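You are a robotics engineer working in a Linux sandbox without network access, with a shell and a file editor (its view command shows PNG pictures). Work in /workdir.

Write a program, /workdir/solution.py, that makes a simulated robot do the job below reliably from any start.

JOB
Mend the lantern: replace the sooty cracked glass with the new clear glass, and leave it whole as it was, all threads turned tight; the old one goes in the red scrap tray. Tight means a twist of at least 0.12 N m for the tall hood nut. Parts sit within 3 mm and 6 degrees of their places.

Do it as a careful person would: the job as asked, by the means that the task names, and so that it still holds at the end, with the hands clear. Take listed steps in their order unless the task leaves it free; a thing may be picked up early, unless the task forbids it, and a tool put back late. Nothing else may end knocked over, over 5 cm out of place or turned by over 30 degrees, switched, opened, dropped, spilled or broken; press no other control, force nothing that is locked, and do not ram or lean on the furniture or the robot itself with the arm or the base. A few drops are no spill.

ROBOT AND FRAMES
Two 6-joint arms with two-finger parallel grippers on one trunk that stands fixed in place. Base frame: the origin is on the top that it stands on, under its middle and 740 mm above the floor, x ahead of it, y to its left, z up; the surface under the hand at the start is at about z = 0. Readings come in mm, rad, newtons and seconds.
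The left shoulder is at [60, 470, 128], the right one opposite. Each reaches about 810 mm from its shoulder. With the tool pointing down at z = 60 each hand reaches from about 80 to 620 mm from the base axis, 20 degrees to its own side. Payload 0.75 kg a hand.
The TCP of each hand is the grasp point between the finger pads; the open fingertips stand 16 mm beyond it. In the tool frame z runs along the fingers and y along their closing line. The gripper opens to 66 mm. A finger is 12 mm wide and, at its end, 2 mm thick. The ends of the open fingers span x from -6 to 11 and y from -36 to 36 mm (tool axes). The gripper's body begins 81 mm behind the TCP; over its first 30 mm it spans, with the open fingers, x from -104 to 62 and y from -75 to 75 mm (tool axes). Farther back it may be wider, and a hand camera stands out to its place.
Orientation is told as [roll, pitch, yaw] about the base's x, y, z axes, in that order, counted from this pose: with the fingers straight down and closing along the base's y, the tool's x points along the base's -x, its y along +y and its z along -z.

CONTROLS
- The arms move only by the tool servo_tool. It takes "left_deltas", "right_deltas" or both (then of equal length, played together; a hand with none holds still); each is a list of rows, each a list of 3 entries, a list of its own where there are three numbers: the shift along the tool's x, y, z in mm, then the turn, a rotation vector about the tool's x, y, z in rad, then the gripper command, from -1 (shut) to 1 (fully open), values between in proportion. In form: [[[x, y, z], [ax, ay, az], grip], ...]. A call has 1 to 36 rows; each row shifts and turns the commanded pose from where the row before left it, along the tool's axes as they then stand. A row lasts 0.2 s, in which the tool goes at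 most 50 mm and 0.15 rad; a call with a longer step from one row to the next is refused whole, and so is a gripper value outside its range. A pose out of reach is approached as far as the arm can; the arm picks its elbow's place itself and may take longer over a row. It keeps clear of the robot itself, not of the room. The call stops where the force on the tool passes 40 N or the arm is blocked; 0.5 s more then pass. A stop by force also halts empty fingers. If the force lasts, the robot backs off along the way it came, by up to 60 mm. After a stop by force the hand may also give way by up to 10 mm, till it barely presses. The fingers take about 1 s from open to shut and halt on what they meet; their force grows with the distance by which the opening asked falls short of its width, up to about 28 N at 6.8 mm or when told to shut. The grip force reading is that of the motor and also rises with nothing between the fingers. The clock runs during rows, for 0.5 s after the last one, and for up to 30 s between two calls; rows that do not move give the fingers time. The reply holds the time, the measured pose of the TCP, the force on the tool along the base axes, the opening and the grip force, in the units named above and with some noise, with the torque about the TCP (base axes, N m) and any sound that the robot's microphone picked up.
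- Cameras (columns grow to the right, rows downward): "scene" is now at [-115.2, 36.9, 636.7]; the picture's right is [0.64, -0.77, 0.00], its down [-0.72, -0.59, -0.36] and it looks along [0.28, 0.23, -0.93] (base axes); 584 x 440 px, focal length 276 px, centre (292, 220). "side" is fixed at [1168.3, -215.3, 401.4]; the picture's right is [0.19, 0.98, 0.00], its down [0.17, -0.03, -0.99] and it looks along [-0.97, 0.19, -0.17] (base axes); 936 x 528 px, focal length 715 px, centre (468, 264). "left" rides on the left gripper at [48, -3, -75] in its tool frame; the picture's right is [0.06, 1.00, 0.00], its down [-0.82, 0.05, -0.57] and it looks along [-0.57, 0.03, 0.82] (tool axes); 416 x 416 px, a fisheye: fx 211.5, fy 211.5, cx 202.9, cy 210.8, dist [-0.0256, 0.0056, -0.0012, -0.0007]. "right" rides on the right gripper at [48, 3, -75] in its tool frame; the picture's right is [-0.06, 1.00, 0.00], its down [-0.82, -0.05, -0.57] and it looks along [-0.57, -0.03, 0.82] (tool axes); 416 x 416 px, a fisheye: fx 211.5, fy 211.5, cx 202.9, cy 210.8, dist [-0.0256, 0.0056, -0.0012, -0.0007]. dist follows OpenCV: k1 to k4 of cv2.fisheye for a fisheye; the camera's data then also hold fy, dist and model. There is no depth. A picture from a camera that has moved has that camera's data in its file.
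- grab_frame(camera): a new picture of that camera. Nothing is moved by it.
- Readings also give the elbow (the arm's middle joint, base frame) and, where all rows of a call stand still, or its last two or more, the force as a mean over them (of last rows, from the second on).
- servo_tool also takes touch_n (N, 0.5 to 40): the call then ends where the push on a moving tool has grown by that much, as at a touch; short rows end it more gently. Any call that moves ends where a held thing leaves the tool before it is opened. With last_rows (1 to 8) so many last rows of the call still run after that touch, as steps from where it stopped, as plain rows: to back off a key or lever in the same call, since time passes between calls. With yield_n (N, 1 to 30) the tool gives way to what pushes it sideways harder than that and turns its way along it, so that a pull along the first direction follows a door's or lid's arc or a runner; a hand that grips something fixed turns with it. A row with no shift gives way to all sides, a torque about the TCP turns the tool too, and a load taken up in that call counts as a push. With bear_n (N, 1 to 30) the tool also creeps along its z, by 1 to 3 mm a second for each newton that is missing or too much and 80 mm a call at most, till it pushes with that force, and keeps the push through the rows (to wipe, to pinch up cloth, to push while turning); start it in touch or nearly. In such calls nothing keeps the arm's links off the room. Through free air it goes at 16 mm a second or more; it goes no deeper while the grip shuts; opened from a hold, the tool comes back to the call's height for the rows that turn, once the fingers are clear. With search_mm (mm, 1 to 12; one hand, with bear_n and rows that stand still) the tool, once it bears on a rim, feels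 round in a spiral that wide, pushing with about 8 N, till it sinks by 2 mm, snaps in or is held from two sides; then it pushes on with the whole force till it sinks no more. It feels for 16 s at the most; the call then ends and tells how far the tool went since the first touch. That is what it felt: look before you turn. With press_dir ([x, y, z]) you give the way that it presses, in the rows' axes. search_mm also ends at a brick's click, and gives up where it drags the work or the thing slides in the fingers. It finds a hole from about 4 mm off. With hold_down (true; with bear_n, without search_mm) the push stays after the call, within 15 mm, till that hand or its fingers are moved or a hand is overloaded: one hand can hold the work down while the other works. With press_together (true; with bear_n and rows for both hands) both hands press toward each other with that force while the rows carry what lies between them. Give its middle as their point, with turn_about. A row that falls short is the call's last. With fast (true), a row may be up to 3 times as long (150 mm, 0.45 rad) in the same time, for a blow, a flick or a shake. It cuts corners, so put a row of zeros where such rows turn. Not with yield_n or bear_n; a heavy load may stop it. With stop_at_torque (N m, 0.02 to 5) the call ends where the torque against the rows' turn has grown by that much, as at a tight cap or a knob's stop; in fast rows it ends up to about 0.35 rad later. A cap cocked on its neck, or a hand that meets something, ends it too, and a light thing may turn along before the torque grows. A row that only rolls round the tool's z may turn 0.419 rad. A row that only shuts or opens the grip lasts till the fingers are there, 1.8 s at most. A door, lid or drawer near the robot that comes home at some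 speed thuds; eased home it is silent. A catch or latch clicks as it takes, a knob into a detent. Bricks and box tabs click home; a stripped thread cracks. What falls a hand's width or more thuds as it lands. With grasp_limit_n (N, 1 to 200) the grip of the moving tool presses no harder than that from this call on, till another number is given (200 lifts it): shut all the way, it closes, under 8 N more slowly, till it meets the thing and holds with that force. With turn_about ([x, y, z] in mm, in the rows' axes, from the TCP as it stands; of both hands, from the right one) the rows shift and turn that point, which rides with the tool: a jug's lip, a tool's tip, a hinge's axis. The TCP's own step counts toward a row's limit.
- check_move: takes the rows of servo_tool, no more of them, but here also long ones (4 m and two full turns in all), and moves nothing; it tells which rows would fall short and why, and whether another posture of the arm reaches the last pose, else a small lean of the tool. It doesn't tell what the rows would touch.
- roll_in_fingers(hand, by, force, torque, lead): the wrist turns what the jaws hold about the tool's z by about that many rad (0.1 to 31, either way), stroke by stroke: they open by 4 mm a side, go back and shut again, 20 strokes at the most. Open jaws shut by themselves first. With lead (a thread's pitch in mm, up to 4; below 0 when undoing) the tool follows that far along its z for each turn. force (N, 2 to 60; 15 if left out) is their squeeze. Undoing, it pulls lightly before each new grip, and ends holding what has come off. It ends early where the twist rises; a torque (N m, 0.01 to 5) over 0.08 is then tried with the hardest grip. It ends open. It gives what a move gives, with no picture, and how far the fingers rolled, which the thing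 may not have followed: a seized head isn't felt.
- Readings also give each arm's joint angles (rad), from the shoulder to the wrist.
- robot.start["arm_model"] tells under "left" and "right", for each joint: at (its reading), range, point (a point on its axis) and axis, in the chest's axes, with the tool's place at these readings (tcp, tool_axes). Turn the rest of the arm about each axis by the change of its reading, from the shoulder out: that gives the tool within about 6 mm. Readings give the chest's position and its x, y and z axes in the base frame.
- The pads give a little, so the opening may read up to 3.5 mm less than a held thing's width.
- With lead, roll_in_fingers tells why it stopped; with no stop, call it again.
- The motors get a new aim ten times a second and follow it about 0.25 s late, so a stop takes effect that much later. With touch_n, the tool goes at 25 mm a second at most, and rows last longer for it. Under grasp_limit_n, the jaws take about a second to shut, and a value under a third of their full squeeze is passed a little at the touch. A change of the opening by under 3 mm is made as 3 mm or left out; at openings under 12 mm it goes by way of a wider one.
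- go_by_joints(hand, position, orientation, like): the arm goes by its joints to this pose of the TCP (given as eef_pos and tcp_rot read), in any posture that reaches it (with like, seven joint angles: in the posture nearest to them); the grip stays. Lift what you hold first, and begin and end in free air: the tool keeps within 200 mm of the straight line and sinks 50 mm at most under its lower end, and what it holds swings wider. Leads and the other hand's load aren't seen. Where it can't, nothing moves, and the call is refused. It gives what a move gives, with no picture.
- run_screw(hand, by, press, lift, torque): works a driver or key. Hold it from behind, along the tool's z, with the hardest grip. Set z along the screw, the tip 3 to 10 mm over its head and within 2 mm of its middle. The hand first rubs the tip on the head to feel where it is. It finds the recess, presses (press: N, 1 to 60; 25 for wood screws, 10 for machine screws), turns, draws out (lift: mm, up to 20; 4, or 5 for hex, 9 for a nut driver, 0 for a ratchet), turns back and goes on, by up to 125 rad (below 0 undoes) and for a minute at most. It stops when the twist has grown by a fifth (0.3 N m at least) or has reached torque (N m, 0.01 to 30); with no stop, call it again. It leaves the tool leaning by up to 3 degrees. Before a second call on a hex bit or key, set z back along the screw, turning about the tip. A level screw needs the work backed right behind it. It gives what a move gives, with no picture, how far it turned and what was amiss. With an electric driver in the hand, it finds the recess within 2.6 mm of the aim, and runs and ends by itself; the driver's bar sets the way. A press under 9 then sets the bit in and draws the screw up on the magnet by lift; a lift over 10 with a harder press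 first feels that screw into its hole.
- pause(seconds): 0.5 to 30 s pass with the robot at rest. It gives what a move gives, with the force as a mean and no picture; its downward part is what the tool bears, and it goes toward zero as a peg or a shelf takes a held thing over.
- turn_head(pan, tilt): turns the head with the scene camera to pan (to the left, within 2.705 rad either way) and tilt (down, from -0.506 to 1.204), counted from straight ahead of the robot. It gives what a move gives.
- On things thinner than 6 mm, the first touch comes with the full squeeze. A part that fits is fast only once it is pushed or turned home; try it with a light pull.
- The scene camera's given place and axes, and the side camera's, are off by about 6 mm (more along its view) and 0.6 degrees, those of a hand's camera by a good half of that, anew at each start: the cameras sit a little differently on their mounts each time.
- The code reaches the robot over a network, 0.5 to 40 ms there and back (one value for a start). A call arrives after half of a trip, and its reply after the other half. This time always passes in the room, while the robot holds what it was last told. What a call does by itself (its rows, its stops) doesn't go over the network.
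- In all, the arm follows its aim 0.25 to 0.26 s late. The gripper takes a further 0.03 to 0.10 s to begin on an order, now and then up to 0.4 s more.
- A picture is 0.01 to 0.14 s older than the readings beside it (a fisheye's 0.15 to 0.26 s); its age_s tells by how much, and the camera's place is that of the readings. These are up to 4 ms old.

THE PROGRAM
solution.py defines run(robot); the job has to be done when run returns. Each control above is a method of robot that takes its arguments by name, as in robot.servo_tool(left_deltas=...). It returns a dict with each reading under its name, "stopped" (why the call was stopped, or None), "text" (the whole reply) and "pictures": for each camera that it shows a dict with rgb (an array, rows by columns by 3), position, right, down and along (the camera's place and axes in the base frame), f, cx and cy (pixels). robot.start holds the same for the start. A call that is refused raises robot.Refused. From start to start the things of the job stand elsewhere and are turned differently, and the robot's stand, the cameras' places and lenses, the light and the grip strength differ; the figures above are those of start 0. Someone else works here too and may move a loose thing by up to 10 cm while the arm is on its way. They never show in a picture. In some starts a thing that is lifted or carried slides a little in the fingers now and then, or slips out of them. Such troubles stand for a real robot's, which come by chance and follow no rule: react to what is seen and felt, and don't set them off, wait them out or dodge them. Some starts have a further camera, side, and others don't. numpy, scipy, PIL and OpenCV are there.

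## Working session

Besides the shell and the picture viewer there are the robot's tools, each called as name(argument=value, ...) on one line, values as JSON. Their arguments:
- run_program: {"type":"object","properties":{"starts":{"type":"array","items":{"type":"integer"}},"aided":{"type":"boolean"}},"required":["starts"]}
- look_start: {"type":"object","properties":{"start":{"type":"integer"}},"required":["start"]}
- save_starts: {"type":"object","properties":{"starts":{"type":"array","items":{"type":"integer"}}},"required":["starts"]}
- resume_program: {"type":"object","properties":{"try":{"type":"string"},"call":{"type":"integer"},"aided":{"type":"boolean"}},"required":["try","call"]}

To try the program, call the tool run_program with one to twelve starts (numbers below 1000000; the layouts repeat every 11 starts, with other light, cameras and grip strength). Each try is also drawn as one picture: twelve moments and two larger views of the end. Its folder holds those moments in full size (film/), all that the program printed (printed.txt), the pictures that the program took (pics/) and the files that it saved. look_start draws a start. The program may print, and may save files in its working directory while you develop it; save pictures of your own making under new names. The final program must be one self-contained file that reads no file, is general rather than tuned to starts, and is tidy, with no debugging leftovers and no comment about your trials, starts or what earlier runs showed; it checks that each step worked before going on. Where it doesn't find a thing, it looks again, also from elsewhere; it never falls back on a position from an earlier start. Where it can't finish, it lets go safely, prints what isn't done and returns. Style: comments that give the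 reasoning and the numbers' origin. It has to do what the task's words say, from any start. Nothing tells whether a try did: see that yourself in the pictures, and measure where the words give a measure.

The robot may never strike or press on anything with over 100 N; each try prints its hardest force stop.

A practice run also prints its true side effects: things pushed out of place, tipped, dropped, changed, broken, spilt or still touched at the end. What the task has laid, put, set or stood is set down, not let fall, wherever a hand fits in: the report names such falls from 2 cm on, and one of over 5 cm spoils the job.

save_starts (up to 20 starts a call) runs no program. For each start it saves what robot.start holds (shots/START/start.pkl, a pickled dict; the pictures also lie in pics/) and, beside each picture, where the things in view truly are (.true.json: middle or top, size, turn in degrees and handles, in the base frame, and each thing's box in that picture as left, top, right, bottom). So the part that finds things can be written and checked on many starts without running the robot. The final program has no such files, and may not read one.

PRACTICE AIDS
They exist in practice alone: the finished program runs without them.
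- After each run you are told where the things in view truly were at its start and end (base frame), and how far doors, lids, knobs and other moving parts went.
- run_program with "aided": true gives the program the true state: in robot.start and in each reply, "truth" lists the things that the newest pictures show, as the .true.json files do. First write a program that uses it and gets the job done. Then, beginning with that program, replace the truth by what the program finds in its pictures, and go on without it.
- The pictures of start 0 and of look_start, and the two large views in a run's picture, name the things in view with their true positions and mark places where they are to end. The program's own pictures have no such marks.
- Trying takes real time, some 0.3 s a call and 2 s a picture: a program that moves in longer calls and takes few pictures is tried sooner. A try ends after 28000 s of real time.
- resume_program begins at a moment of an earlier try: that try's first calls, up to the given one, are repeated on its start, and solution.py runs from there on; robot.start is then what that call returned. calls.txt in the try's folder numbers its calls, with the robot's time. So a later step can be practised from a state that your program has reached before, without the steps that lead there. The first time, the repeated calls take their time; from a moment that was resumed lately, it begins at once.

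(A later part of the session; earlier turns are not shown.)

```bash
cd /workdir && cat src/30_parts.py src/35_fingers.py src/40_arm.py
```

```text
# ----------------------------------------------------------------------------------------------
# The things of the job.  Each has its origin in the middle of its top.  The sizes were measured
# on pictures of the calibrated hand camera, the colours as Picture.tints gives them.
# ----------------------------------------------------------------------------------------------

def table_green(red, blue, light):
    return ramp(np.hypot(red, blue), 0.09, 0.05) * ramp(light, -1.0, -0.7)


def enamel_green(red, blue, light):
    return ramp(red, -0.15, -0.35)


def brass_yellow(red, blue, light):
    return ramp(blue, -0.25, -0.45) * ramp(red, 0.05, 0.15) * ramp(red + blue, 0.15, 0.0)


def tray_red(red, blue, light):
    return ramp(red, 0.35, 0.5) * ramp(red + blue, 0.3, 0.5) * ramp(light, -1.4, -1.0)


def board_orange(red, blue, light):
    return ramp(red, 0.12, 0.2) * ramp(red, 0.6, 0.5) * ramp(blue, 0.03, -0.05) * ramp(light, -0.9, -0.6)


def paper_white(red, blue, light):
    return ramp(np.minimum(red, blue), 0.02, 0.06) * ramp(red, 0.3, 0.2) * ramp(light, -0.6, -0.3)


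def circles(radii, z, n=24):
    return np.array([(*(r * heading(2 * np.pi * i / n)), z) for r in radii for i in range(n)])


def frames(length, width, insets, z):
    """Points along a rectangle's sides, at each inset from them."""
    return np.array([(*(np.array(p) * s * [length / 2 - d, width / 2 - d]), z) for d in insets for s in (-1, 1)
                     for t in np.linspace(-0.8, 0.8, 6) for p in ((t, 1), (1, t))])


class Kind:
    """What is known beforehand about one kind of thing."""

    def __init__(self, height, radius, shape, pattern=None, period=0.0, seat=None, grip=None):
        self.height, self.radius, self.shape, self.pattern = height, radius, shape, pattern
        self.period = period        # the turn after which it looks the same; 0 for a round thing
        self.seat = seat            # the height of its top over the table when it is on the lantern
        if grip:
            # Its width between the pads, the opening to come down with, the TCP's height over its top, and
            # the squeeze in N.
            self.width, self.opening, self.grip_z, self.squeeze = grip

    def span(self, T):
        """The heights of its lowest and of its highest point at the pose T."""
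        slant = np.sqrt(max(1 - T[2, 2] ** 2, 0))
        z = [apply(T, (x, 0, end))[2] + s * r * slant
             for x, r, *ends in self.shape.solids for end in ends for s in (-1, 1)]
        return min(z), max(z)


STUD_X, STUD_R, HOLE_R = 52.0, 2.9, 3.3


def tank_shape():
    """The deck, the mantle, and the two rods, each with a shoulder for the collar and a chamfered stud above it."""
    shape = Shape().ring(58.0, -83.5).solid(58.0, -86.0, -83.5).solid(12.0, -83.5, -24.0)
    for x in (-STUD_X, STUD_X):
        shape.post(2.6, -80.0, -16.0, x).ring(5.8, -13.3, x).solid(5.8, -16.0, -13.3, x)
        shape.post(STUD_R, -13.0, -1.5, x).ring(1.6, 0.0, x)
    return shape


def glass_shape(lying=False):
    """A tube's rim, or its outline.  That has few points on the ends, since one seen edge on fits any straight edge."""
    if lying:
        return Shape().post(29.0, -70.0, 0.0).ring(29.0, 0.0, most=28).ring(29.0, -70.0, most=28)
    return Shape().ring(29.0, 0.0).ring(26.0, 0.0).solid(29.0, -70.0, 0.0)


def clear_glass_shape(lying=False):
    """The clear glass's edges are faint.  Its two blue lines, and its foot as seen from inside, tell how it leans."""
    shape = glass_shape(lying)
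    for z in (-13.0, -57.0):
        shape.ring(29.2, z, dark=True, bore=0.0 if lying else 26.0)
    return shape if lying else shape.ring(26.0, -70.0, bore=26.0)


def collar_shape():
    """A tube on a disc with two ears."""
    shape = Shape().ring(15.8, 0.0).ring(19.0, 0.0).solid(19.0, -16.0, 0.0).solid(37.0, -19.0, -16.0)
    for s in (-1, 1):
        shape.ring(37.0, -16.3, arc=s * np.pi / 2 + np.array([-1.28, 1.28])).ring(HOLE_R, -16.0, s * STUD_X)
        shape.edge((s * 61.0, -5.0, -16.3), (s * 61.0, 5.0, -16.3), 6)
        for y in (-9.0, 9.0):
            shape.edge((s * 38.0, y, -16.3), (s * 57.0, y, -16.3), 12)
        for x in (38.0, 45.0, 52.0):
            shape.solid(9.0, -19.0, -16.0, s * x)
    return shape


def hood_shape():
    """A flat brim with two holes, and a dome."""
    shape = Shape().ring(64.0, -26.6).solid(64.0, -29.0, -26.6).solid(25.0, -26.6, -7.0).solid(16.0, -7.0, -2.0)
    return shape.ring(HOLE_R, -26.6, -STUD_X).ring(HOLE_R, -26.6, STUD_X)


def nut_shape(lying=False):
    """A knurled head on a thinner shank.  Its bore does not show from above when it lies on its side."""
    shape = Shape().ring(11.0, 0.0).post(11.0, -12.0, 0.0).ring(11.0, -12.0).post(6.5, -30.0, -12.0).ring(6.5, -30.0)
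    return shape if lying else shape.ring(2.7, 0.0).ring(2.7, -30.0)


def leaflet_points(across, heights):
    """Points of the leaflet's sheet, which leans back by 31 degrees; across is a list of y."""
    return np.array([(0.6 * z, y, z) for z in heights for y in across])


TANK = Kind(149.0, 66.0, tank_shape(), period=np.pi)
GLASS = Kind(70.0, 29.0, glass_shape(), seat=136.0, grip=(58.0, 66.0, -8.0, 16))
COLLAR = Kind(19.0, 62.0, collar_shape(), period=np.pi, seat=155.0, grip=(37.6, 52.0, 2.5, 20))
HOOD = Kind(29.0, 64.0, hood_shape(), Pattern(enamel_green, circles((44, 52, 60), -26.6), circles((68, 75), -26.6)),
            np.pi, seat=168.0, grip=(49.7, 66.0, -6.0, 20))
NUT = Kind(30.0, 11.0, nut_shape(), Pattern(brass_yellow, circles((5, 8.5), 0.0, 12), circles((18,), 0.0, 12)),
           seat=172.0, grip=(21.0, 32.0, 3.0, 10))
TRAY = Kind(25.0, 85.0, Shape().box(131.0, 111.0, 25.0, 4.0),
            Pattern(tray_red, frames(130, 110, (6, 16, 35), 0.0), frames(130, 110, (-8, -16), 0.0)), np.pi)
# The board's sides are too dark to show a colour, so its outline is that of its top.
BOARD = Kind(8.0, 78.0, Shape().box(110.0, 110.0, 0.0),
             Pattern(board_orange, frames(110, 110, (4, 12, 30), 0.0), frames(110, 110, (-5, -12), 0.0)), np.pi / 2)
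LEAFLET = Pattern(paper_white, leaflet_points(np.linspace(-200, 200, 9), (15, 75, 135, 195, 255)),
                  np.vstack([leaflet_points((-230, 230), (15, 75, 135, 195, 255)),
                             leaflet_points(np.linspace(-200, 200, 5), (-15, 290))]))


# One finger in the tool frame, with y counted outward from its pad, as the hand camera shows it: three sharp
# edges (their ends, and how many points to fit), and an outline that covers all of it.
FINGER_EDGES = (((6.32, 0.0, 15.46), (1.16, 0.0, 15.3), 6), ((8.99, 3.2, 12.34), (16.43, 19.63, -24.95), 24),
                ((-2.34, 0.24, 12.18), (-21.8, 5.69, -40.51), 30))
FINGER_OUTLINE = np.array([(-1.2, 0, 15.4), (8.4, 0, 15.6), (8.4, 1.9, 15.4), (18, 23, -33), (22, 60, -33),
                           (22, 110, -70), (-20, 60, -75), (-26, 4, -75), (-26, 6.8, -52)])


def finger_edges(width):
    """Both fingers at this opening."""
    shape = Shape()
    for s in (-1, 1):
        for a, b, n in FINGER_EDGES:
            shape.edge(*[(x, s * (y + width / 2), z) for x, y, z in (a, b)], n)
    return shape


# ----------------------------------------------------------------------------------------------
# The arms.
# ----------------------------------------------------------------------------------------------

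def camera_mount(side):
    """The hand camera's nominal pose in the tool frame, from the robot's data."""
    s = 1 if side == "right" else -1
    u, _, v = np.linalg.svd([[-0.06 * s, -0.8167, -0.574], [0.9982, -0.049 * s, -0.0346 * s], [0, -0.575, 0.818]])
    return pose([48.0, 2.8 * s, -74.3], u @ v)


class Calibration:
    """What the pictures have taught about an arm: where its tool and camera truly are.

    The joints' readings are off by amounts that stay the same through a start, shoulder and elbow
    sag with the reach, and the camera sits off its mount.  These 14 numbers are fitted, along with
    the place of one upright thing (the mark), to sightings of it and of the hand's own fingers.
    """
    SPREAD = np.r_[0.025, 0.015, 0.025, 0.05, 0.025, 0.05,      # joint offsets: together the stated 2 to 6 degrees
                   3.0, 3.0, 7.0, 0.005, 0.005, 0.005,          # camera: the stated 3 mm and 0.3 degrees
                   0.005, 0.01,                                 # sag at full reach
                   8.0, 8.0, 0.2, 0.1]                          # the mark: x, y as surveyed, its known height, its turn
    # What the readings cannot repeat: an encoder step is 0.0015 rad, and the gears have play.
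    SLACK = np.diag(np.square([0.35, 0.35, 0.35, 0.003, 0.003, 0.003]))
    FINGER_SLACK = np.diag(np.square([0.15, 0.15, 0.15, 0.002, 0.002, 0.002]))

    def __init__(self, links, side):
        self.links, self.nominal = links, camera_mount(side)
        self.values, self.surveyed = np.zeros(18), np.eye(4)
        self.sightings, self.fingers = [], None

    def error(self, q, v=None):
        """True joint angles less the readings."""
        v = self.values if v is None else v
        upper, fore = np.sin(q[1] + 0.2), np.sin(q[1] + q[2])
        return v[:6] + np.r_[0, v[12] * (upper + fore) / 2, v[13] * fore, 0, 0, 0]

    def mount(self, v=None):
        return self.nominal @ nudge((self.values if v is None else v)[6:12])

    def mark(self, v=None):
        v = self.values if v is None else v
        return self.surveyed @ pose(v[14:17], rot_z(v[17]))

    def true_pose(self, q, v=None):
        return self.links.forward(q + self.error(q, v))

    def readings_for(self, T):
        q = self.links.inverse(T)
        return q - self.error(q - self.error(q))

    def begin(self, mark):
        """Start afresh on a mark that stands at about this pose."""
        self.surveyed, self.sightings = mark, []
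        self.values[14:] = 0

    @staticmethod
    def weights(fit, slack):
        return np.linalg.cholesky(np.linalg.inv(np.linalg.inv(fit.info + 1e-6 * np.eye(6)) + slack)).T

    def saw_mark(self, q, fit):
        """Take in a sighting.  Gives the worst of all sightings' misses, in units of their expected scatter."""
        self.sightings.append((q, inv(fit.pose), self.weights(fit, self.SLACK)))
        return self.solve()

    def saw_fingers(self, fit):
        self.fingers = fit
        self.solve()

    def solve(self):
        fingers = [(inv(fit.pose), self.weights(fit, self.FINGER_SLACK)) for fit in [self.fingers] if fit]

        def misses(v):
            mount, mark = self.mount(v), self.mark(v)
            return np.concatenate(
                [v / self.SPREAD] + [W @ twist(seen @ inv(mount)) for seen, W in fingers]
                + [W @ twist(seen @ inv(self.true_pose(q, v) @ mount) @ mark) for q, seen, W in self.sightings])

        best = least_squares(misses, self.values, x_scale=self.SPREAD, loss="soft_l1", f_scale=2.0, max_nfev=20)
        self.values = best.x
        return np.abs(misses(self.values)[len(self.values):]).max()


class Arm:
    """An arm that is moved by true poses: calibration and the joints' friction are allowed for."""
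    # Half the band in which a joint's friction lets its command move without it, from small steps to and fro.
    PLAY = np.radians([0.1, 0.42, 0.3, 0.16, 0.2, 0.1])

    def __init__(self, robot, side):
        self.robot, self.side = robot, side
        self.links = Linkage(side)
        self.cal, self.calibrated = Calibration(self.links, side), False
        self.load, self.grasp = None, None          # the thing that it holds, and that thing's pose in the tool frame
        self.turn, self.lean_out = 0.0, 0.0         # how it is gripped: the hand's turn in its frame, and the lean
        self.take(robot.start)
        self.grip = float(np.clip(self.width / 33.0 - 1, -1, 1))
        self.forget_command()

    # -- state

    def take(self, reply):
        s = self.side
        axes = Rotation.from_euler("xyz", reply[s + "_tcp_rot"]).as_matrix() @ FINGERS_DOWN
        self.q = self.links.inverse(pose(reply[s + "_eef_pos"], axes))
        self.width = reply[s + "_gripper_width"]
        self.force = np.array(reply.get(s + "_mean force", reply[s + "_wrist_force"]))
        self.twisting = -np.array(reply[s + "_ft_torque"]) @ axes[:, 2]     # N m against a roll about the tool's z
        self.reply = reply
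        if self.load and self.width < self.load.kind.width - 6:
            self.forget_command()
            raise Slip

    def forget_command(self):
        """After a stop the robot takes the measured pose for the commanded one."""
        self.command, self.lean = self.q.copy(), np.zeros(6)

    @property
    def tool(self):
        return self.cal.true_pose(self.q)

    def azimuth(self, p):
        return bearing(p[:2] - self.links.shoulder[:2])

    def distance(self, p):
        return norm(p[:2] - self.links.shoulder[:2])

    def reaches(self, T):
        return self.links.allows(self.cal.readings_for(T))

    # -- moving

    def rows(self, commands, step=45.0, turn=0.14):
        """The rows that lead through these joint angles; the robot takes 50 mm and 0.15 rad a row."""
        rows, last = [], self.links.forward(self.command)
        for q in commands:
            for T in straight(last, self.links.forward(q), step, turn):
                change = twist(inv(last) @ T)
                rows.append([change[:3].tolist(), change[3:].tolist(), self.grip])
                last = T
        return rows

    def run_rows(self, rows, **options):
        """Gives why the rows did not run to their end, or None."""
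        for i in range(0, len(rows), 36):
            self.take(self.robot.servo_tool(**{self.side + "_deltas": rows[i:i + 36]}, **options))
            if self.reply["stopped"] or "out of reach" in self.reply["text"]:
                why = self.reply["stopped"] or "out of reach"
                self.forget_command()
                if self.load:
                    self.pause(1.0)     # if it has slipped out, the fingers show that by shutting
                return why
        return None

    def send(self, commands, **options):
        """Run through a list of commanded joint angles.  Gives why it stopped, or None."""
        before, lag = self.q, self.command - self.q
        stopped = self.run_rows(self.rows(commands), **options)
        if not stopped:
            self.command = commands[-1]
            crept = np.clip(self.lean + (self.command - self.q - lag) / self.PLAY, -1, 1)
            self.lean = np.where(np.abs(self.q - before) > np.radians(0.1), np.sign(self.q - before), crept)
        return stopped

    def follow(self, joints, rest=1, **options):
        """Go through the given readings, with each joint's command led by its friction's band."""
        commands, last, lean = [], self.q, self.lean
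        bias = self.command - self.q - self.lean * self.PLAY
        for q in joints:
            turning = np.abs(q - last) > np.radians(0.04)
            lean = np.where(turning, np.sign(q - last), lean)
            last = np.where(turning, q, last)
            commands.append(q + bias + lean * self.PLAY)
        return self.send(commands + commands[-1:] * rest, **options)

    def go(self, T, step=10.0, **options):
        """A straight move to the true pose T."""
        return self.follow([self.cal.readings_for(P) for P in straight(self.tool, T, step)], **options)

    def miss(self, T, point):
        """How far a point of the tool is from where the pose T has it, and the turn that is missing (base axes)."""
        now = self.tool
        return apply(T, point) - apply(now, point), rot_log(T[:3, :3] @ now[:3, :3].T)

    def creep(self, shift, turn, point):
        """A small shift of a point of the tool, and a turn about the vertical, with the wrist's bends left alone.

        Those two joints stick and then jump by half a degree, which is 2 mm at the fingertips.
        """
        now = self.tool
        joints = [0, 1, 2, 5] if turn else [0, 1, 2]
        effects = []
        for j in joints:
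            T = self.cal.true_pose(self.q + 1e-4 * np.eye(6)[j])
            effects.append(np.r_[apply(T, point) - apply(now, point), rot_log(T[:3, :3] @ now[:3, :3].T)[2]] / 1e-4)
        q = self.q.copy()
        q[joints] += 0.8 * np.linalg.solve(np.array(effects).T[:len(joints)], np.r_[shift, turn][:len(joints)])
        return self.follow([q], rest=0)

    def settle(self, T, point=(0, 0, 0), within=0.4, arm=0.0, heights=1.2):
        """Small steps till a point of the tool is where the pose T has it.  Gives the miss sideways.

        arm is how far from that point something else has to be in place, so that the turn about the vertical
        counts too.  The joints stick and slip, so each step is partly chance, and the demand eases as steps are spent.
        """
        force = self.force
        for attempt in range(20):
            shift, turn = self.miss(T, point)
            slack = within * (1 + attempt / 8)
            high, turned = abs(shift[2]) > heights * (1 + attempt / 8), abs(turn[2]) * arm > 0.8 * slack
            if attempt < 4 and norm(turn[:2]) > 0.015:
                stopped = self.follow([self.q + 0.85 * (self.cal.readings_for(T) - self.q)], rest=0)
            elif high or turned or norm(shift[:2]) > slack:
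                stopped = self.creep(shift * [1, 1, high], turn[2] * turned, point)
            else:
                break
            if stopped or norm(self.force - force) > 18:        # more than friction: something is in the way
                break
        return norm(self.miss(T, point)[0][:2])

    def lower(self, T, point, entry=0.0, within=0.4, arm=0.0, beyond=7.0, bearing_n=5.0):
        """Let what is held down toward the pose T till it bears on something with bearing_n, or is beyond T.

        It is steered over its place till it is entry above T, where it meets what guides it; the hand starts
        6 mm or more above that.  Gives the height over T at which it ended.
        """
        pushes, lags, steered = [], [], False
        trace = []  #D
        for _ in range(150):
            shift = self.miss(T, point)[0]
            height = -shift[2]
            if not steered and height < entry + 5.0:
                self.settle(moved(T, max(height, entry + 3.5) * UP), point, within, arm, heights=2.5)
                steered = True
                note('  steered', self.miss(T, point)[0], np.degrees(self.miss(T, point)[1]))  #D
                continue
            if steered and entry and height > entry - 2:
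                stopped = self.creep([*shift[:2], -1.8], 0.0, point)
            else:
                above = self.tool if steered else moved(T, height * UP)
                stopped = self.follow([self.cal.readings_for(moved(above, -1.8 * UP))], rest=0)
            trace.append([*self.miss(T, point)[0], self.force[2]])  #D
            if stopped:
                break
            # While it sinks freely, the force reads the joints' friction alone: 3 N or more.  Once it bears, the force
            # grows by 2 N a mm, though it may go on sinking as the thing slides in the fingers.  Where there should be
            # nothing to bear on, it takes more than friction's changes to be believed.
            sunk = -self.miss(T, point)[0][2]
            sinks = height - sunk > 0.9
            excess = self.force[2] - max(np.percentile(pushes or [7.0], 75), 3.0)
            if excess > bearing_n + 1.5 * sinks + 7.0 * (not steered) or sunk < -beyond:
                if lags:
                    self.send([self.q + np.median(lags[-5:], axis=0)])      # take the push off before the fingers open
                break
            if sinks and (excess < 0.6 * bearing_n or not steered):
                pushes.append(self.force[2])
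                lags.append(self.command - self.q)
        note('  trace', ' | '.join('%.1f %.1f %.1f %.0f' % tuple(t) for t in trace))  #D
        return -self.miss(T, point)[0][2]

    def roll(self, angle, rate=0.4, **options):
        """Turn the wrist alone, about the tool's z, by rate a row at the most."""
        n = int(np.ceil(abs(angle) / rate))
        stopped = self.run_rows([[[0, 0, 0], [0, 0, angle / n], self.grip]] * n, **options) if n else None
        if n and not stopped:
            self.command = self.command + np.r_[np.zeros(5), self.links.sign * angle]
            self.lean = np.r_[self.lean[:5], np.sign(self.links.sign * angle)]
        return stopped

    def open_to(self, width):
        self.grip = float(np.clip(width / 33.0 - 1, -1, 1))
        self.send([self.command])

    def shut(self, squeeze):
        self.grip = -1.0
        self.send([self.command], grasp_limit_n=squeeze)

    def pause(self, seconds=0.5):
        self.take(self.robot.pause(seconds=seconds))

    def steady_twist(self, n=6):
        """The twist on the wrist as a mean: single readings scatter by 0.025 N m."""
        readings = [self.twisting]
        while len(readings) < n:
            self.pause()
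            readings.append(self.twisting)
        return np.mean(readings)

    # -- looking

    def look(self, at_fingers=False):
        """A picture of the hand camera, with its calibrated pose and with the fingers left out."""
        self.pause()        # a picture is up to 0.26 s old, and the arm is as late again
        picture = Picture(self.robot.grab_frame(camera=self.side)["pictures"][self.side])
        if at_fingers:
            self.measure_fingers(picture)
        picture.pose = self.tool @ self.cal.mount()
        for s in (-1, 1):
            corners = (FINGER_OUTLINE + [0, self.width / 2, 0]) * [1, s, 1]
            outline = np.vstack([np.linspace(a, b, 6) for a, b in zip(corners, np.roll(corners, -1, 0))])
            picture.cover(apply(inv(self.cal.mount()), outline))
        picture.clear[345:] = 0                                     # the gripper's body
        return picture

    def measure_fingers(self, picture):
        """The empty fingers' edges tell where the camera sits on the hand.

        Their ribs make faint edges 3 mm inside the true ones, so the fit with the most contrast of all
        pictures is kept; the fingers stand out best against the pale table.
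        """
        shape = finger_edges(self.width)
        starts = search(picture, shape, inv(self.cal.nominal), offsets(9.0, 1.0, np.arange(-18.0, 19.0, 2.0)), 8)
        fit = max((Fit(picture, shape, T, [4, 4, 4, 0.005, 0.005, 0.005], (4, 2.5, 1.5)) for _, T in starts),
                  key=lambda f: f.contrast)
        note('  fingers', fit.support, fit.contrast, twist(inv(self.cal.nominal) @ inv(fit.pose))[:3])  #D
        if fit.support > 0.88 and fit.contrast > (self.cal.fingers.contrast if self.cal.fingers else 0.7):
            self.cal.saw_fingers(fit)
```

```bash
cd /workdir && cat src/50_room.py; sed -n 1,300p src/60_job.py
```

```text
# ----------------------------------------------------------------------------------------------
# The room: where things are, the ways between them, and the free places on the table.
# ----------------------------------------------------------------------------------------------

class Thing:
    """One thing of the job.  Its pose is where it was last seen or left, None while it is in a hand."""

    def __init__(self, name, kind, shapes=None, stud=0.0):
        self.name, self.kind, self.stud = name, kind, stud      # stud: its x on the lantern
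        # How it looks when it is not on the lantern: standing, and on its side if it can lie on that.
        self.shape, self.lying = (shapes(), shapes(lying=True)) if shapes else (kind.shape, None)
        self.pose, self.mounted = None, False
        self.seated = True              # false from when it is let go on the lantern till it is seen to be home
        self.rest = kind.height         # the height of its top over the table while it is not on the lantern
        self.rise = 0.0                 # how far it stands above its seat while it is on the lantern
        self.doubt = 0.0                # how far from its pose it may be, as long as no camera has seen it

    def slot(self, rise=None):
        """Its pose in the lantern's frame."""
        return pose([self.stud, 0, self.kind.seat - TANK.height + (self.rise if rise is None else rise)])

    def columns(self):
        """Upright cylinders that enclose it: rows of x, y, radius, bottom and top."""
        if not stands(self.pose):
            x, y, _ = apply(self.pose, (0, 0, -self.kind.height / 2))
            radius = np.hypot(self.kind.radius, self.kind.height / 2)
            return [(x, y, radius + self.doubt, 0.0, self.kind.span(self.pose)[1])]
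        solids = self.kind.shape.solids or [(0.0, self.kind.radius, 0.0, 0.0)]
        tops = apply(self.pose, [(x, 0, high) for x, _, _, high in solids])
        return [(x, y, solid[1] + self.doubt, 0.0, z) for (x, y, z), solid in zip(tops, solids)]


def rod(a, b, radius):
    """A slanted rod as a row of upright cylinders."""
    return [(x, y, radius, z - radius, z + radius) for x, y, z in np.linspace(a, b, int(norm(b - a) / radius) + 2)]


class Room:
    # The hand as balls (x, y, z, radius in the tool frame): slide rail, motor, camera and wrist.  They cover
    # the gripper's stated extent, and what the side camera shows of the rest.
    HAND = np.array([(0, 55, -85, 32), (0, -55, -85, 32), (0, 0, -85, 38), (-78, 0, -108, 36), (-40, 0, -115, 30),
                     (50, 0, -80, 18), (0, 0, -140, 36), (0, 0, -195, 40)], float)
    MARGIN = 35.0       # wanted between the arm and all else: an arm not yet calibrated is up to 25 mm off
    CELL = 10.0         # the table map's grid

    def __init__(self, robot, arms, things):
        self.robot, self.arms, self.things = robot, arms, things
        # The head's mast, which leans back, and the arms' feet: plate, turret and the box behind it.
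        self.fixed = [(0, 0, 50, 0, 50), (0, 0, 32, 0, 90)] + rod(90.0 * UP, np.array([-160.0, 0, 560]), 20.0)
        for x, y, _ in (arm.links.shoulder for arm in arms):
            self.fixed += [(x, y, 105, 0, 14), (x, y, 68, 0, 80), (x - 135, y, 70, 0, 58)]
        g = np.arange(-620, 621, self.CELL)
        self.grid = np.dstack(np.meshgrid(g, g, indexing="ij"))
        self.bare = np.zeros(self.grid.shape[:2], bool)         # where the table is known to be bare

    # -- the view from the head

    def overview(self, pans=(0.0, 1.3, -1.3)):
        """Pictures of the head camera; at its steepest tilt three of them cover all that the arms reach."""
        pictures = []
        for pan in pans:
            self.robot.turn_head(pan=pan, tilt=1.2)
            self.robot.pause(seconds=0.5)
            pictures.append(Picture(self.robot.grab_frame(camera="scene")["pictures"]["scene"]))
        return pictures

    def map_table(self, pictures):
        """Note the bare table, and the leaflet's stand, which is the one tall thing that is not of the job."""
        ground = np.dstack([self.grid, np.zeros(self.bare.shape)])
        views = [picture.share(table_green, ground) for picture in pictures]
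        self.bare = sum(match * seen for match, seen in views) > 0.45 * np.maximum(sum(seen for _, seen in views), 1)
        score, stand = LEAFLET.find(pictures, (0, 0, 0), 480, 10.0, np.arange(0, 2 * np.pi, 0.06))
        if score > 0.45:
            sheet = apply(stand, leaflet_points(np.linspace(-200, 200, 15), np.linspace(20, 265, 7)))
            self.fixed += [(x, y, 22, 0, z + 10) for x, y, z in sheet]

    def add_to_map(self, picture):
        """A hand camera sees the table behind what hides it from the head."""
        match, seen = picture.share(table_green, np.dstack([self.grid, np.zeros(self.bare.shape)]))
        self.bare |= seen & (match > 0.6) & (norm(self.grid - picture.pose[:2, 3]) < 300)

    # -- keeping clear

    def obstacles(self, arm, skip=()):
        columns = list(self.fixed)
        for thing in self.things:
            if thing.pose is not None and thing not in skip:
                columns += thing.columns()
        for other in self.arms:
            if other is not arm and other not in skip:
                elbow, wrist, tool = other.links.chain(other.q)
                columns += rod(other.links.shoulder, elbow, 45.0) + rod(elbow, wrist, 45.0)
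                columns += rod(wrist, tool[:3, 3] + 50 * UP, 90.0)
        return np.array(columns, float)

    def balls(self, arm, q):
        """Forearm, hand, fingers and load at the readings q: rows of x, y, z and radius."""
        elbow, wrist, tool = arm.links.chain(q + arm.cal.error(q))
        fingers = [(0, s * (arm.width / 2 + y), z, r) for s in (-1, 1) for y, z, r in ((14, -40, 22), (0, 8, 8))]
        hand = np.vstack([self.HAND, fingers])
        if arm.load:
            kind = arm.load.kind
            ends = (4 - kind.height, -4.0) if arm.load.lying else (4 - kind.height,)
            rims = apply(arm.grasp, np.vstack([circles((0, kind.radius - 4), z, 12) for z in ends]))
            hand = np.vstack([hand, np.column_stack([rims, np.full(len(rims), 4.0)])])
        middles = np.vstack([np.linspace(elbow, wrist, 6), apply(tool, hand[:, :3])])
        return np.column_stack([middles, np.r_[np.full(6, 35.0), hand[:, 3]]])

    def gaps(self, arm, joints, skip=(), table=False):
        """For each set of readings, the least distance from the arm to anything else; the table counts if asked for."""
        c = np.vstack([self.obstacles(arm, skip)] + [(0, 0, 2000, -100, 0)] * table)
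        b = np.array([self.balls(arm, q) for q in joints])[:, :, None]
        beside = np.hypot(b[..., 0] - c[:, 0], b[..., 1] - c[:, 1]) - c[:, 2]
        above = np.maximum(b[..., 2] - c[:, 4], c[:, 3] - b[..., 2])
        apart = np.hypot(np.maximum(beside, 0), np.maximum(above, 0)) + np.minimum(np.maximum(beside, above), 0)
        return (apart - b[..., 3]).min(axis=(1, 2))

    def route(self, arm, goal):
        """Readings that lead to the tool pose goal: up, across (drawn in toward the shoulder if need be), down."""
        start = arm.tool
        ends = [arm.q, arm.cal.readings_for(goal)]
        if not arm.links.allows(ends[1]):
            raise Trouble("a place is out of the %s arm's reach" % arm.side)
        far = norm(goal[:3, 3] - start[:3, 3]) > 130

        def raised(T, z, within):
            for r in np.arange(min(arm.distance(T[:3, 3]), within), 130, -10):
                xy = arm.links.shoulder[:2] + r * heading(arm.azimuth(T[:3, 3]))
                q = arm.cal.readings_for(pose([*xy, z], T[:3, :3]))
                if arm.links.allows(q):
                    return [q]
            return []

        best = (-np.inf, None)
        level = max(start[2, 3], goal[2, 3], 170.0 * far)       # on a longer way, above all that lies on the table
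        for lift, within in itertools.product((0, 25, 55, 90, 140, 200), (600, 400, 300, 210)):
            z = level + lift
            keys = ends[:1] + raised(start, z, 600) + raised(start, z, within) + raised(goal, z, within)
            keys += raised(goal, z, 600) + ends[1:]
            joints = [arm.q]
            for q in keys[1:]:      # a row takes 0.2 s: these steps make 160 mm a second at a middling reach
                n = int(np.ceil((np.abs(q - joints[-1]) / [0.07, 0.07, 0.07, 0.1, 0.1, 0.12]).max() - 0.05))
                joints += list(np.linspace(joints[-1], q, n + 1)[1:])
            joints = joints[1:] or ends[1:]
            gaps = self.gaps(arm, [arm.q] + joints, table=True)
            places = np.array([arm.cal.true_pose(q)[:3, 3] for q in [arm.q] + joints])
            # Near its two ends a way cannot be much clearer than they are.
            wanted = np.minimum.reduce([np.full(len(gaps), self.MARGIN)] + [
                gaps[i] - 3 + 0.3 * np.maximum(norm(places - places[i]) - 40, 0) for i in (0, -1)])
            spare = (gaps - wanted).min()
            if spare >= 0:
                return joints
            if gaps.min() > min(gaps[0] - 3, gaps[-1] - 3, 8):
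                best = max(best, (spare, joints), key=lambda option: option[0])
        if best[1] is None:
            raise Trouble("the %s arm has no clear way" % arm.side)
        return best[1]

    def travel(self, arm, goal):
        for _ in range(3):
            if not arm.follow(self.route(arm, goal)):
                return
            arm.go(moved(arm.tool, 20 * UP))
        raise Trouble("the %s arm is held up on its way" % arm.side)

    def stow(self, arm):
        """Out of the other arm's way and of the head camera's view: straight ahead of its own shoulder."""
        T = pointing_down(arm.links.shoulder + [240, 0, 200], 0.0)
        if norm(arm.tool[:3, 3] - T[:3, 3]) > 30:
            self.travel(arm, T)

    # -- free places

    def free_places(self, thing, arms, near, count, kept=()):
        """Places to set a thing down, the best first: in reach of these arms, near a point, off the discs kept."""
        bare = self.bare.copy()
        for x, y, r in [c[:3] for c in self.obstacles(arms[0], skip=[thing]) if c[3] < 60] + list(kept):
            bare &= norm(self.grid - (x, y)) > r
        room = cv2.distanceTransform(np.pad(bare, 1).astype(np.uint8), cv2.DIST_L2, 5)[1:-1, 1:-1] * self.CELL
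        room -= thing.kind.radius
        # 30 mm cover the map's error and the open fingers; more is better, as someone may move things about.
        merit = np.where(room > 30, np.minimum(room, 70) / 50 + np.minimum(room, 120) / 150, -np.inf)
        merit -= norm(self.grid - near[:2]) / 300
        for arm in arms:
            out = self.grid - arm.links.shoulder[:2]
            merit -= 6 / len(arms) * ramp(norm(out), 470, 640) + 2 * ramp(norm(out), 260, 200)
            behind = np.abs(np.arctan2(out[..., 1], out[..., 0])) > 2.7
            merit[(norm(out) < 200) | (norm(out) > 640) | behind] = -np.inf
        places = []
        while len(places) < count and merit.max() > -np.inf:
            places.append(self.grid.reshape(-1, 2)[merit.argmax()])
            merit[norm(self.grid - places[-1]) < 25] = -np.inf
        return places


# ----------------------------------------------------------------------------------------------
# The job.
# ----------------------------------------------------------------------------------------------

TURNS = np.arange(-12, 12) * np.pi / 12     # the ways round in which a thing may be gripped
# How far a thing that stands on its support may be from a near guess: x, y, z, the two tilts, the turn.
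STANDING = np.array([3.0, 3.0, 1.0, 0.006, 0.006, 0.05])
UPRIGHT = np.array([3.0, 3.0, 0.7, 0.002, 0.002, 0.05])     # the bare tank's few edges must not tip it
LEANING = np.array([3.0, 3.0, 2.0, 0.08, 0.08, 0.05])
SEATED = np.array([0.7, 0.7, 1.5, 0.004, 0.004, 0.01])
IN_HAND = np.array([1.5, 1.5, 1.5, 0.015, 0.015, 0.015])
LYING = np.array([1.0, 3.0, 3.0, 0.15, 0.01, 0.05])        # its x points down
FALLEN = np.array([3.0, 3.0, 3.0, 0.08, 0.08, 0.05])
ASKEW = np.array([5.0, 5.0, 5.0, 0.06, 0.06, 0.06])
TIPPED = np.array([0.35, 0.35, 5.0, 0.03, 0.08, 0.05])     # the lantern, about a stud that is in a held nut
WIDE = (7, 5, 3, 2, 1.5)    # px, the reaches of the search for edges from a poor guess
PADS = pose([0, 0, 8])      # the middle of where the pads hold a thing, in the tool frame
TIPS = pose([3.5, 0, 9])    # the same for a leaning hand; no corner of a finger is over 11.5 mm from it
# The leans with which a fallen nut is taken and set down.  The outermost two are a quarter turn apart, and
# keep the gripper's body 18 mm over the table.
SWINGS = ((-0.65, 0.92), (0.92, -0.65), (0.0, 0.0), (-0.65, -0.65), (0.45, 0.45), (0.92, 0.92))
# Where the hand looks from in turn: ahead of a thing's last place, beside it, over it, and with the wrist turned.
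VIEWS = [(0, 0, 75, 0), (-60, 0, 130, 0), (20, 70, 130, 0.8), (20, -70, 130, -0.8), (70, 0, 130, 0), (-110, 60, 110, 0),
         (-110, -60, 110, 0), (0, 0, 60, 1.5), (90, 120, 190, 0), (90, -120, 190, 0), (-150, 0, 190, 0)]
SURE = 0.6          # the support from which a fit is believed: true ones have 0.7 or more, chance ones under 0.5
SLANT = 0.235       # a nut on its side balances on its head, or slants by this much with its shank's end down
TRAY_FLOOR = 4.0
BRIM = 142.0        # the height of the hood's brim on the lantern
# How far over its seat a part meets what guides it: the seat ring's top for the glass, else the studs' tops.
ENTRY = {GLASS: 5.0, COLLAR: 13.0, HOOD: 10.0, NUT: 7.0}
# How far the hand steps aside (tool axes) for the camera to see the studs past a part that it holds.
ASIDE = {GLASS: (0, 0, 0), COLLAR: (14, 28, 0), HOOD: (0, 90, 0), NUT: (-18, 0, 0)}
PITCH = 0.8         # of the studs' thread, from the nut's rise per turn
THREAD = 5.2        # the nut's rise at which it comes free; it is then still 1.8 mm down on the stud's tip
TIGHT = 0.12        # N m, as the job asks
# How much more than that is asked of a nut's first try, and of its further ones: a weak gripper cannot give the most.
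MARGINS = (1.45, 1.3, 1.2, 1.1, 1.05, 1.0)
HARDEST = 200       # as a grasp limit: none


class Job:
    def __init__(self, robot):
        self.arms = [Arm(robot, "left"), Arm(robot, "right")]
        self.lantern, self.tray, self.board = Thing("lantern", TANK), Thing("tray", TRAY), Thing("board", BOARD)
        self.old, self.new = Thing("old glass", GLASS, glass_shape), Thing("new glass", GLASS, clear_glass_shape)
        self.collar, self.hood = Thing("collar", COLLAR), Thing("hood", HOOD)
        self.nuts = [Thing("first nut", NUT, nut_shape, STUD_X), Thing("second nut", NUT, nut_shape, -STUD_X)]
        self.parts = [self.old, self.new, self.collar, self.hood] + self.nuts
        for part in self.parts:
            part.mounted = part is not self.new
        self.room = Room(robot, self.arms, self.parts + [self.lantern, self.tray, self.board])
        self.main = None        # the arm nearer to the lantern
< truncated lines 249-274 >
...[], [(self.lantern, HOOD, HOOD.seat), (self.tray, TRAY, 25.0), (self.board, BOARD, 8.0)]
        for pans in ((0.0, 1.3, -1.3), (0.6, 2.2, -2.2, -0.6)):
            pictures += self.room.overview(pans)
            for thing, kind, z in wanted:
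                turns = np.arange(0, kind.period, 0.1) if kind is not HOOD else (0.0,)
                score, place = kind.pattern.find(pictures, (0, 0, z), 560, 5.0, turns)
                note('survey', thing.name, score, place[:3, 3], np.degrees(yaw_of(place)))  #D
                if score > 0.45:
                    self.record(thing, upright(place[:2, 3], thing.rest, yaw_of(place)))
            missing = [thing.name for thing, _, _ in wanted if thing.pose is None]
            if not missing:
                break
        else:
            raise Trouble("not found: " + ", ".join(missing))
        self.room.map_table(pictures)
        # The clear glass hardly shows from the head.  It is on or by its board, where the hand will look for it.
        self.new.rest = BOARD.height + GLASS.height
        self.new.pose, self.new.doubt = upright(self.board.pose[:2, 3], self.new.rest), 90.0
        self.main = min(self.arms, key=lambda arm: arm.distance(self.lantern.pose[:3, 3]))

    # -- looking with the hand

    def look(self, arm):
        """A picture of the hand camera.  What the hand holds is measured in it, and then left out of it."""
        picture = arm.look()
        if arm.load:
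            sideways = arm.load.kind is GLASS and tilt_of(arm.grasp) > 0.55        # only a fallen one is held so
            shape, guess = arm.load.lying if sideways else arm.load.shape, arm.tool @ arm.grasp
            fit = locate(picture, shape, guess, IN_HAND, offsets(), (2.5, 1.5))
            other = locate(picture, shape, guess, IN_HAND, offsets(2.0, 1.0, (-2.0, 0.0, 2.0)))
            fit = other if other.support > fit.support + 0.05 else fit
            if fit.support < 0.7:       # it may have slid in the fingers, or swung about the line between them
                swung = [arm.tool @ PADS @ pose(R=rot_y(angle)) @ inv(PADS) @ arm.grasp
                         for angle in (0, -0.12, 0.12, -0.25, 0.25)]
                trials = offsets(10.0, 1.0, np.arange(-12.0, 5.0, 2.0))
                other = best_of(locate(picture, shape, T, ASKEW, trials, WIDE) for T in swung)
                fit = other if other.support > fit.support + 0.08 else fit
            note('  held', arm.load.name, fit.support, fit.seen, twist(inv(guess) @ fit.place) * DEG, arm.width)  #D
            if fit.support > 0.5:
                change = twist(inv(guess) @ fit.place)
                if norm(change[3:5]) < 0.02:        # no more than a picture's scatter, so the tilt is averaged
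                    change[3:5] *= 0.4
                arm.grasp = arm.grasp @ nudge(change)
            picture.cover_shape(shape, inv(picture.pose) @ arm.tool @ arm.grasp)
        return picture

    def near_fit(self, picture, thing):
        """Fit a thing close to where it was last; the two arms' ideas of a place differ by up to 12 mm."""
        guess, heights = thing.pose, (0.0,)
        if not stands(thing.pose) and thing.pose[2, 3] > BRIM:          # where the arm was calibrated, heights are good
            spread = FALLEN * [0.3, 0.3, 0.3, 1, 1, 1]
        elif not stands(thing.pose) or abs(picture.pose[2, 2]) < 0.5:   # a hand that leans far is less sure of them
            spread, heights = FALLEN, np.arange(-6.0, 7.0, 1.5)
        elif thing.kind is GLASS or tilt_of(thing.pose) > 0.06:         # it may stand on the edge of something
            spread = LEANING
        else:       # level on its support, or as high as it last seemed: far from its mark an arm may be 10 mm off
            guess, seemed = upright(thing.pose[:2, 3], thing.rest, yaw_of(thing.pose)), thing.pose[2, 3] - thing.rest
            spread = UPRIGHT if thing is self.lantern and not (self.collar.mounted and self.collar.seated) else STANDING
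            heights += (seemed,) * bool(abs(seemed) > 3)
        turns = (-0.05, 0.0, 0.05) if thing.kind.period else (0.0,)
        fit = locate(picture, self.shape_of(thing), guess, spread, offsets(13.0, 1.0, heights, turns))
        if thing is self.tray and fit.shown < 0.7:      # with its ends out of view, it fits anywhere along its sides
            unmoved = locate(picture, thing.shape, guess, spread, offsets(), WIDE)
            return unmoved if unmoved.support > max(fit.support - 0.2, SURE) else fit
        return fit

    def own_fit(self, picture, part):
        """Fit a part on the lantern by itself: it has some play there, and a nut has its own height."""
        fit = locate(picture, part.shape, part.pose, SEATED, offsets(heights=np.arange(-3.0, 7.0)))
        if fit.support < SURE:
            other = self.askew_fit(picture, part, part.pose)
            fit = other if other.support > max(fit.support + 0.15, SURE) else fit
        return fit

    @staticmethod
    def askew_fit(picture, part, seat):
        """Fit a part that may lie beside its seat, or with one side on a stud's top."""
        tilted = [seat] + [seat @ nudge([0, 0, 0, *(0.12 * heading(way)), 0]) for way in TURNS[::6]]
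        trials = offsets(10.0, 1.0, np.arange(-2.0, 16.0, 2.0), (-0.1, 0.0, 0.1) if part.kind.period else (0.0,))
        return best_of(locate(picture, part.shape, T, ASKEW, trials, WIDE) for T in tilted)

    def far_fit(self, picture, thing, half=130.0, spread=STANDING, heights=(0.0,)):
        """Search a picture for a thing that may have been moved and turned: by its colour, or else by its rings."""
        shape, kind = self.shape_of(thing), thing.kind
        guess, rings = upright(thing.pose[:2, 3], thing.rest, yaw_of(thing.pose)), shape.rings()
        for other in self.parts + [self.lantern]:       # a nut looks like its twin, and a glass like any ring
            if other is not thing and other.pose is not None and kind in (other.kind, GLASS):
                picture.cover_shape(other.kind.shape, inv(picture.pose) @ other.pose)
        if kind is NUT:
            return self.fallen_fit(picture, thing, half)
        if kind is GLASS:
            return self.glass_fit(picture, thing, half)
        if thing is self.lantern and self.hood.mounted and self.hood.seated:
            slot = self.hood.slot()[:3, 3]
            starts = [moved(HOOD.pattern.find([picture], guess[:3, 3] + slot, half, 3.0, heights=heights)[1], -slot)]
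        elif kind.pattern:
            turns = (0.0,) if rings.curves else np.arange(0, kind.period, 0.06)
            starts = [kind.pattern.find([picture], guess[:3, 3], half, 2.0, turns, heights)[1]]
        else:
            starts = self.ring_search(picture, rings, guess, offsets(half, 2.0, heights))
        trials = offsets(2.0)
        if rings.curves:        # they give its place; the other edges then tell how it is turned
            fits = [locate(picture, rings, T, spread, offsets(4.0), WIDE) for T in starts]
            fits.sort(key=lambda fit: -fit.merit)
            trials = offsets(2.0, turns=np.arange(-0.1, 0.11, 0.025))
            starts = [fit.place @ pose(R=rot_z(turn)) for fit in fits[:2] for turn in np.arange(0, kind.period, 0.2)]
        return best_of(locate(picture, shape, T, spread, trials) for T in starts)

    @staticmethod
    def ring_search(picture, rings, guess, trials):
        """The likeliest places of level rings, among those seen steeply: seen flat, they fit any straight edge."""
        to_eye = picture.pose[:3, 3] - (guess @ trials)[:, :3, 3]
        steep = to_eye[:, 2] > 0.7 * norm(to_eye[:, :2])
        return [picture.pose @ T for _, T in search(picture, rings, inv(picture.pose) @ guess, trials[steep], 6)]

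    def glass_fit(self, picture, glass, half):
        """Search for a glass on the table or on the board: standing, leaning a little, or else on its side."""
        def worth(fit):     # one that has strayed to a slant at which it could not rest has met a straight edge
            return fit.support * min(fit.shown + 0.3, 1) * (abs(wrap(tilt_of(fit.place), np.pi / 2)) < 0.3)

        guess = upright(glass.pose[:2, 3], GLASS.height)
        starts = self.ring_search(picture, glass.shape.rings(), guess, offsets(half, 2.0, (0.0, BOARD.height)))
        trials = offsets(2.0, 1.0, (-4.0, 0.0, 4.0), tilts=0.09)
        fits = [locate(picture, glass.shape, pose(T[:3, 3], rot_exp([*tilt, 0])), LEANING, trials)
                for T in starts for tilt in disc(0.17, 0.17)]
        if max(map(worth, fits)) < 0.75:
            starts, trials = [], offsets(36.0, 3.0)     # patch by patch, as the outline of its side changes with the view
            for xy, turn in itertools.product(disc(half - 25, 50.0) + guess[:2, 3], np.arange(18) * np.pi / 18):
                axes = pose(R=rot_z(turn) @ rot_y(np.pi / 2))
                T = pose([*xy, GLASS.radius + 2.0]) @ axes @ pose(GLASS.height / 2 * UP)
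                starts += search(picture, glass.lying, inv(picture.pose) @ T, inv(axes) @ trials @ axes, 1)
            starts.sort(key=lambda start: -start[0])
            trials = offsets(3.0, 1.0, np.arange(-6.0, 7.0, 3.0))
            fits += [locate(picture, glass.lying, picture.pose @ T, LYING, trials, WIDE) for _, T in starts[:12]]
        return max(fits, key=worth)

    def fallen_fit(self, picture, nut, half):
        """Search the table and the hood's brim for brass, and fit a nut to it: standing, on its head, or lying."""
        attitudes = [(np.eye(3), STANDING), (rot_y(np.pi), STANDING)]
        attitudes += [(rot_z(turn) @ rot_y(np.pi / 2 - slant), LYING) for turn in TURNS for slant in (0.0, SLANT)]
        floors = [((*nut.pose[:2, 3], 0.0), half)]
        if self.hood.mounted:
            floors.append(((*self.lantern.pose[:2, 3], BRIM), HOOD.radius))
        fits = []
        for _ in range(3):
            finds = [(floor[2], *NUT.pattern.find([picture], floor + 18 * UP, within, 2.0)) for floor, within in floors]
            finds = [find for find in finds if find[1] > 0.15 or not fits]
            for (floor, _, middle), (R, spread) in itertools.product(finds, attitudes):
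                guess = middle @ pose(R=R) @ pose(12 * UP)
                guess = moved(guess, (floor - NUT.span(guess)[0]) * UP)
                trials = offsets(10.0, 1.0, (0.0,) if floor else (-3.0, 0.0, 4.0))
                fits.append(locate(picture, nut.lying if spread is LYING else nut.shape, guess, spread, trials))
            best = max(fits, key=lambda fit: fit.merit * fit.shown)
            if best.support * best.shown > 0.75:
                break
            for _, _, middle in finds:      # other things are yellow too, so the next best patch is tried as well
                picture.cover_shape(Shape().solid(16.0, -15.0, 15.0), inv(picture.pose) @ middle)
        return best

    def sighting(self, picture, thing, half, needed=SURE):
        """Look for a thing where it should be, then all round, and note its place.  Gives whether it is there."""
        if thing.kind is NUT and self.hood.mounted:
            picture.screens = [(HOOD.shape, inv(picture.pose) @ self.hood.pose)]
        fit = self.near_fit(picture, thing)
        note('near', thing.name, fit.support, fit.keyed, fit.seen, twist(inv(thing.pose) @ fit.place) * DEG, fit.place[:3, 3])  #D
        shift = norm(fit.place[:2, 3] - thing.pose[:2, 3])
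        strayed = shift > 10 and fit.support < 0.7      # at the end of its search
        # Chance would not hit the very place, so a fit that does is believed with less support.
        borne_out = shift < 3 and fit.seen > 100 and min(fit.support - 0.15, fit.keyed) > 0.3
        if thing.doubt > 10 or strayed or not (borne_out or self.sure(fit, thing, needed)):
            fit = self.far_fit(picture, thing, half, LEANING if thing.doubt else STANDING)
            note('far', thing.name, fit.support, fit.keyed, fit.seen, fit.shown, fit.place[:3, 3], fit.place[:3, 2], truth(thing))  #D
            # So wide a search meets more chance fits, and half a nut, or half of what has fallen, fits in many ways.
            least = 0.4 if thing.kind is not NUT and stands(fit.place) else 0.7
            if not self.sure(fit, thing, SURE + 0.05) or fit.shown < least:
                self.glimpse = fit.place[:3, 3] if fit.support > 0.45 else None
                return False
            if thing.kind is NUT:
                thing.rest = fit.place[2, 3]
        self.record(thing, fit.place)
        return True

    def seated_sighting(self, picture, part, half):
        """The same for a part on the lantern: first the whole, then the part by itself."""
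        # From as near as a nut is gripped, the parts' play puts their edges more than a pixel off the whole.
        if not self.sighting(picture, self.lantern, half, SURE - 0.1 * (part.kind is NUT)):
            return False
        own = self.own_fit(picture, part)
        off = inv(self.place_at(part, self.lantern)) @ own.place
        note('  own', part.name, own.support, own.seen, twist(off) * DEG)  #D
        if own.support > 0.5 and own.seen >= 25:
            part.pose, part.rise = own.place, off[2, 3] * (part.kind is NUT)
            return True
        return not part.doubt

    def glass_sighting(self, picture, glass, half):
        """Tell whether a glass is in its seat ring, or has one side on it and leans by 7 degrees, its top 8 mm off.

        The clear glass is too faint for a fit to be believed by itself, so the two cases are compared.
        """
        if not self.sighting(picture, self.lantern, half):
            return False
        seat, trials = self.place_at(glass, self.lantern), offsets(1.5, 0.75, (-1.5, 0.0, 1.5))
        leaning = [seat @ nudge([*(8.0 * heading(way)), 3.5, *(0.13 * heading(way + np.pi / 2)), 0]) for way in TURNS]
        home = locate(picture, glass.shape, seat, SEATED, trials)
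        cocked = best_of(locate(picture, glass.shape, T, IN_HAND, trials) for T in leaning)
        note('  seat', glass.name, home.support, cocked.support, twist(inv(seat) @ home.place) * DEG, twist(inv(seat) @ cocked.place) * DEG)  #D
        if abs(home.support - cocked.support) < 0.08 or max(home.support, cocked.support) < 0.4:
            return False
        glass.pose = best_of([home, cocked]).place
        glass.seated = self.on_seat(glass, glass.pose)
        return True

    def cover_sighting(self, picture, part, half):
        """Tell whether the collar or the hood has gone down over both studs."""
        fit = self.askew_fit(picture, part, self.place_at(part, self.lantern))
        if fit.support < 0.7 or not self.sure(fit, part):
            fit = best_of([fit, self.far_fit(picture, part, half, LEANING, (0.0, 5.0, 10.0))])
        note('  seat', part.name, fit.support, fit.keyed, twist(inv(self.place_at(part, self.lantern)) @ fit.place) * DEG)  #D
        if not self.sure(fit, part):
            return False
        self.record(part, fit.place)
```

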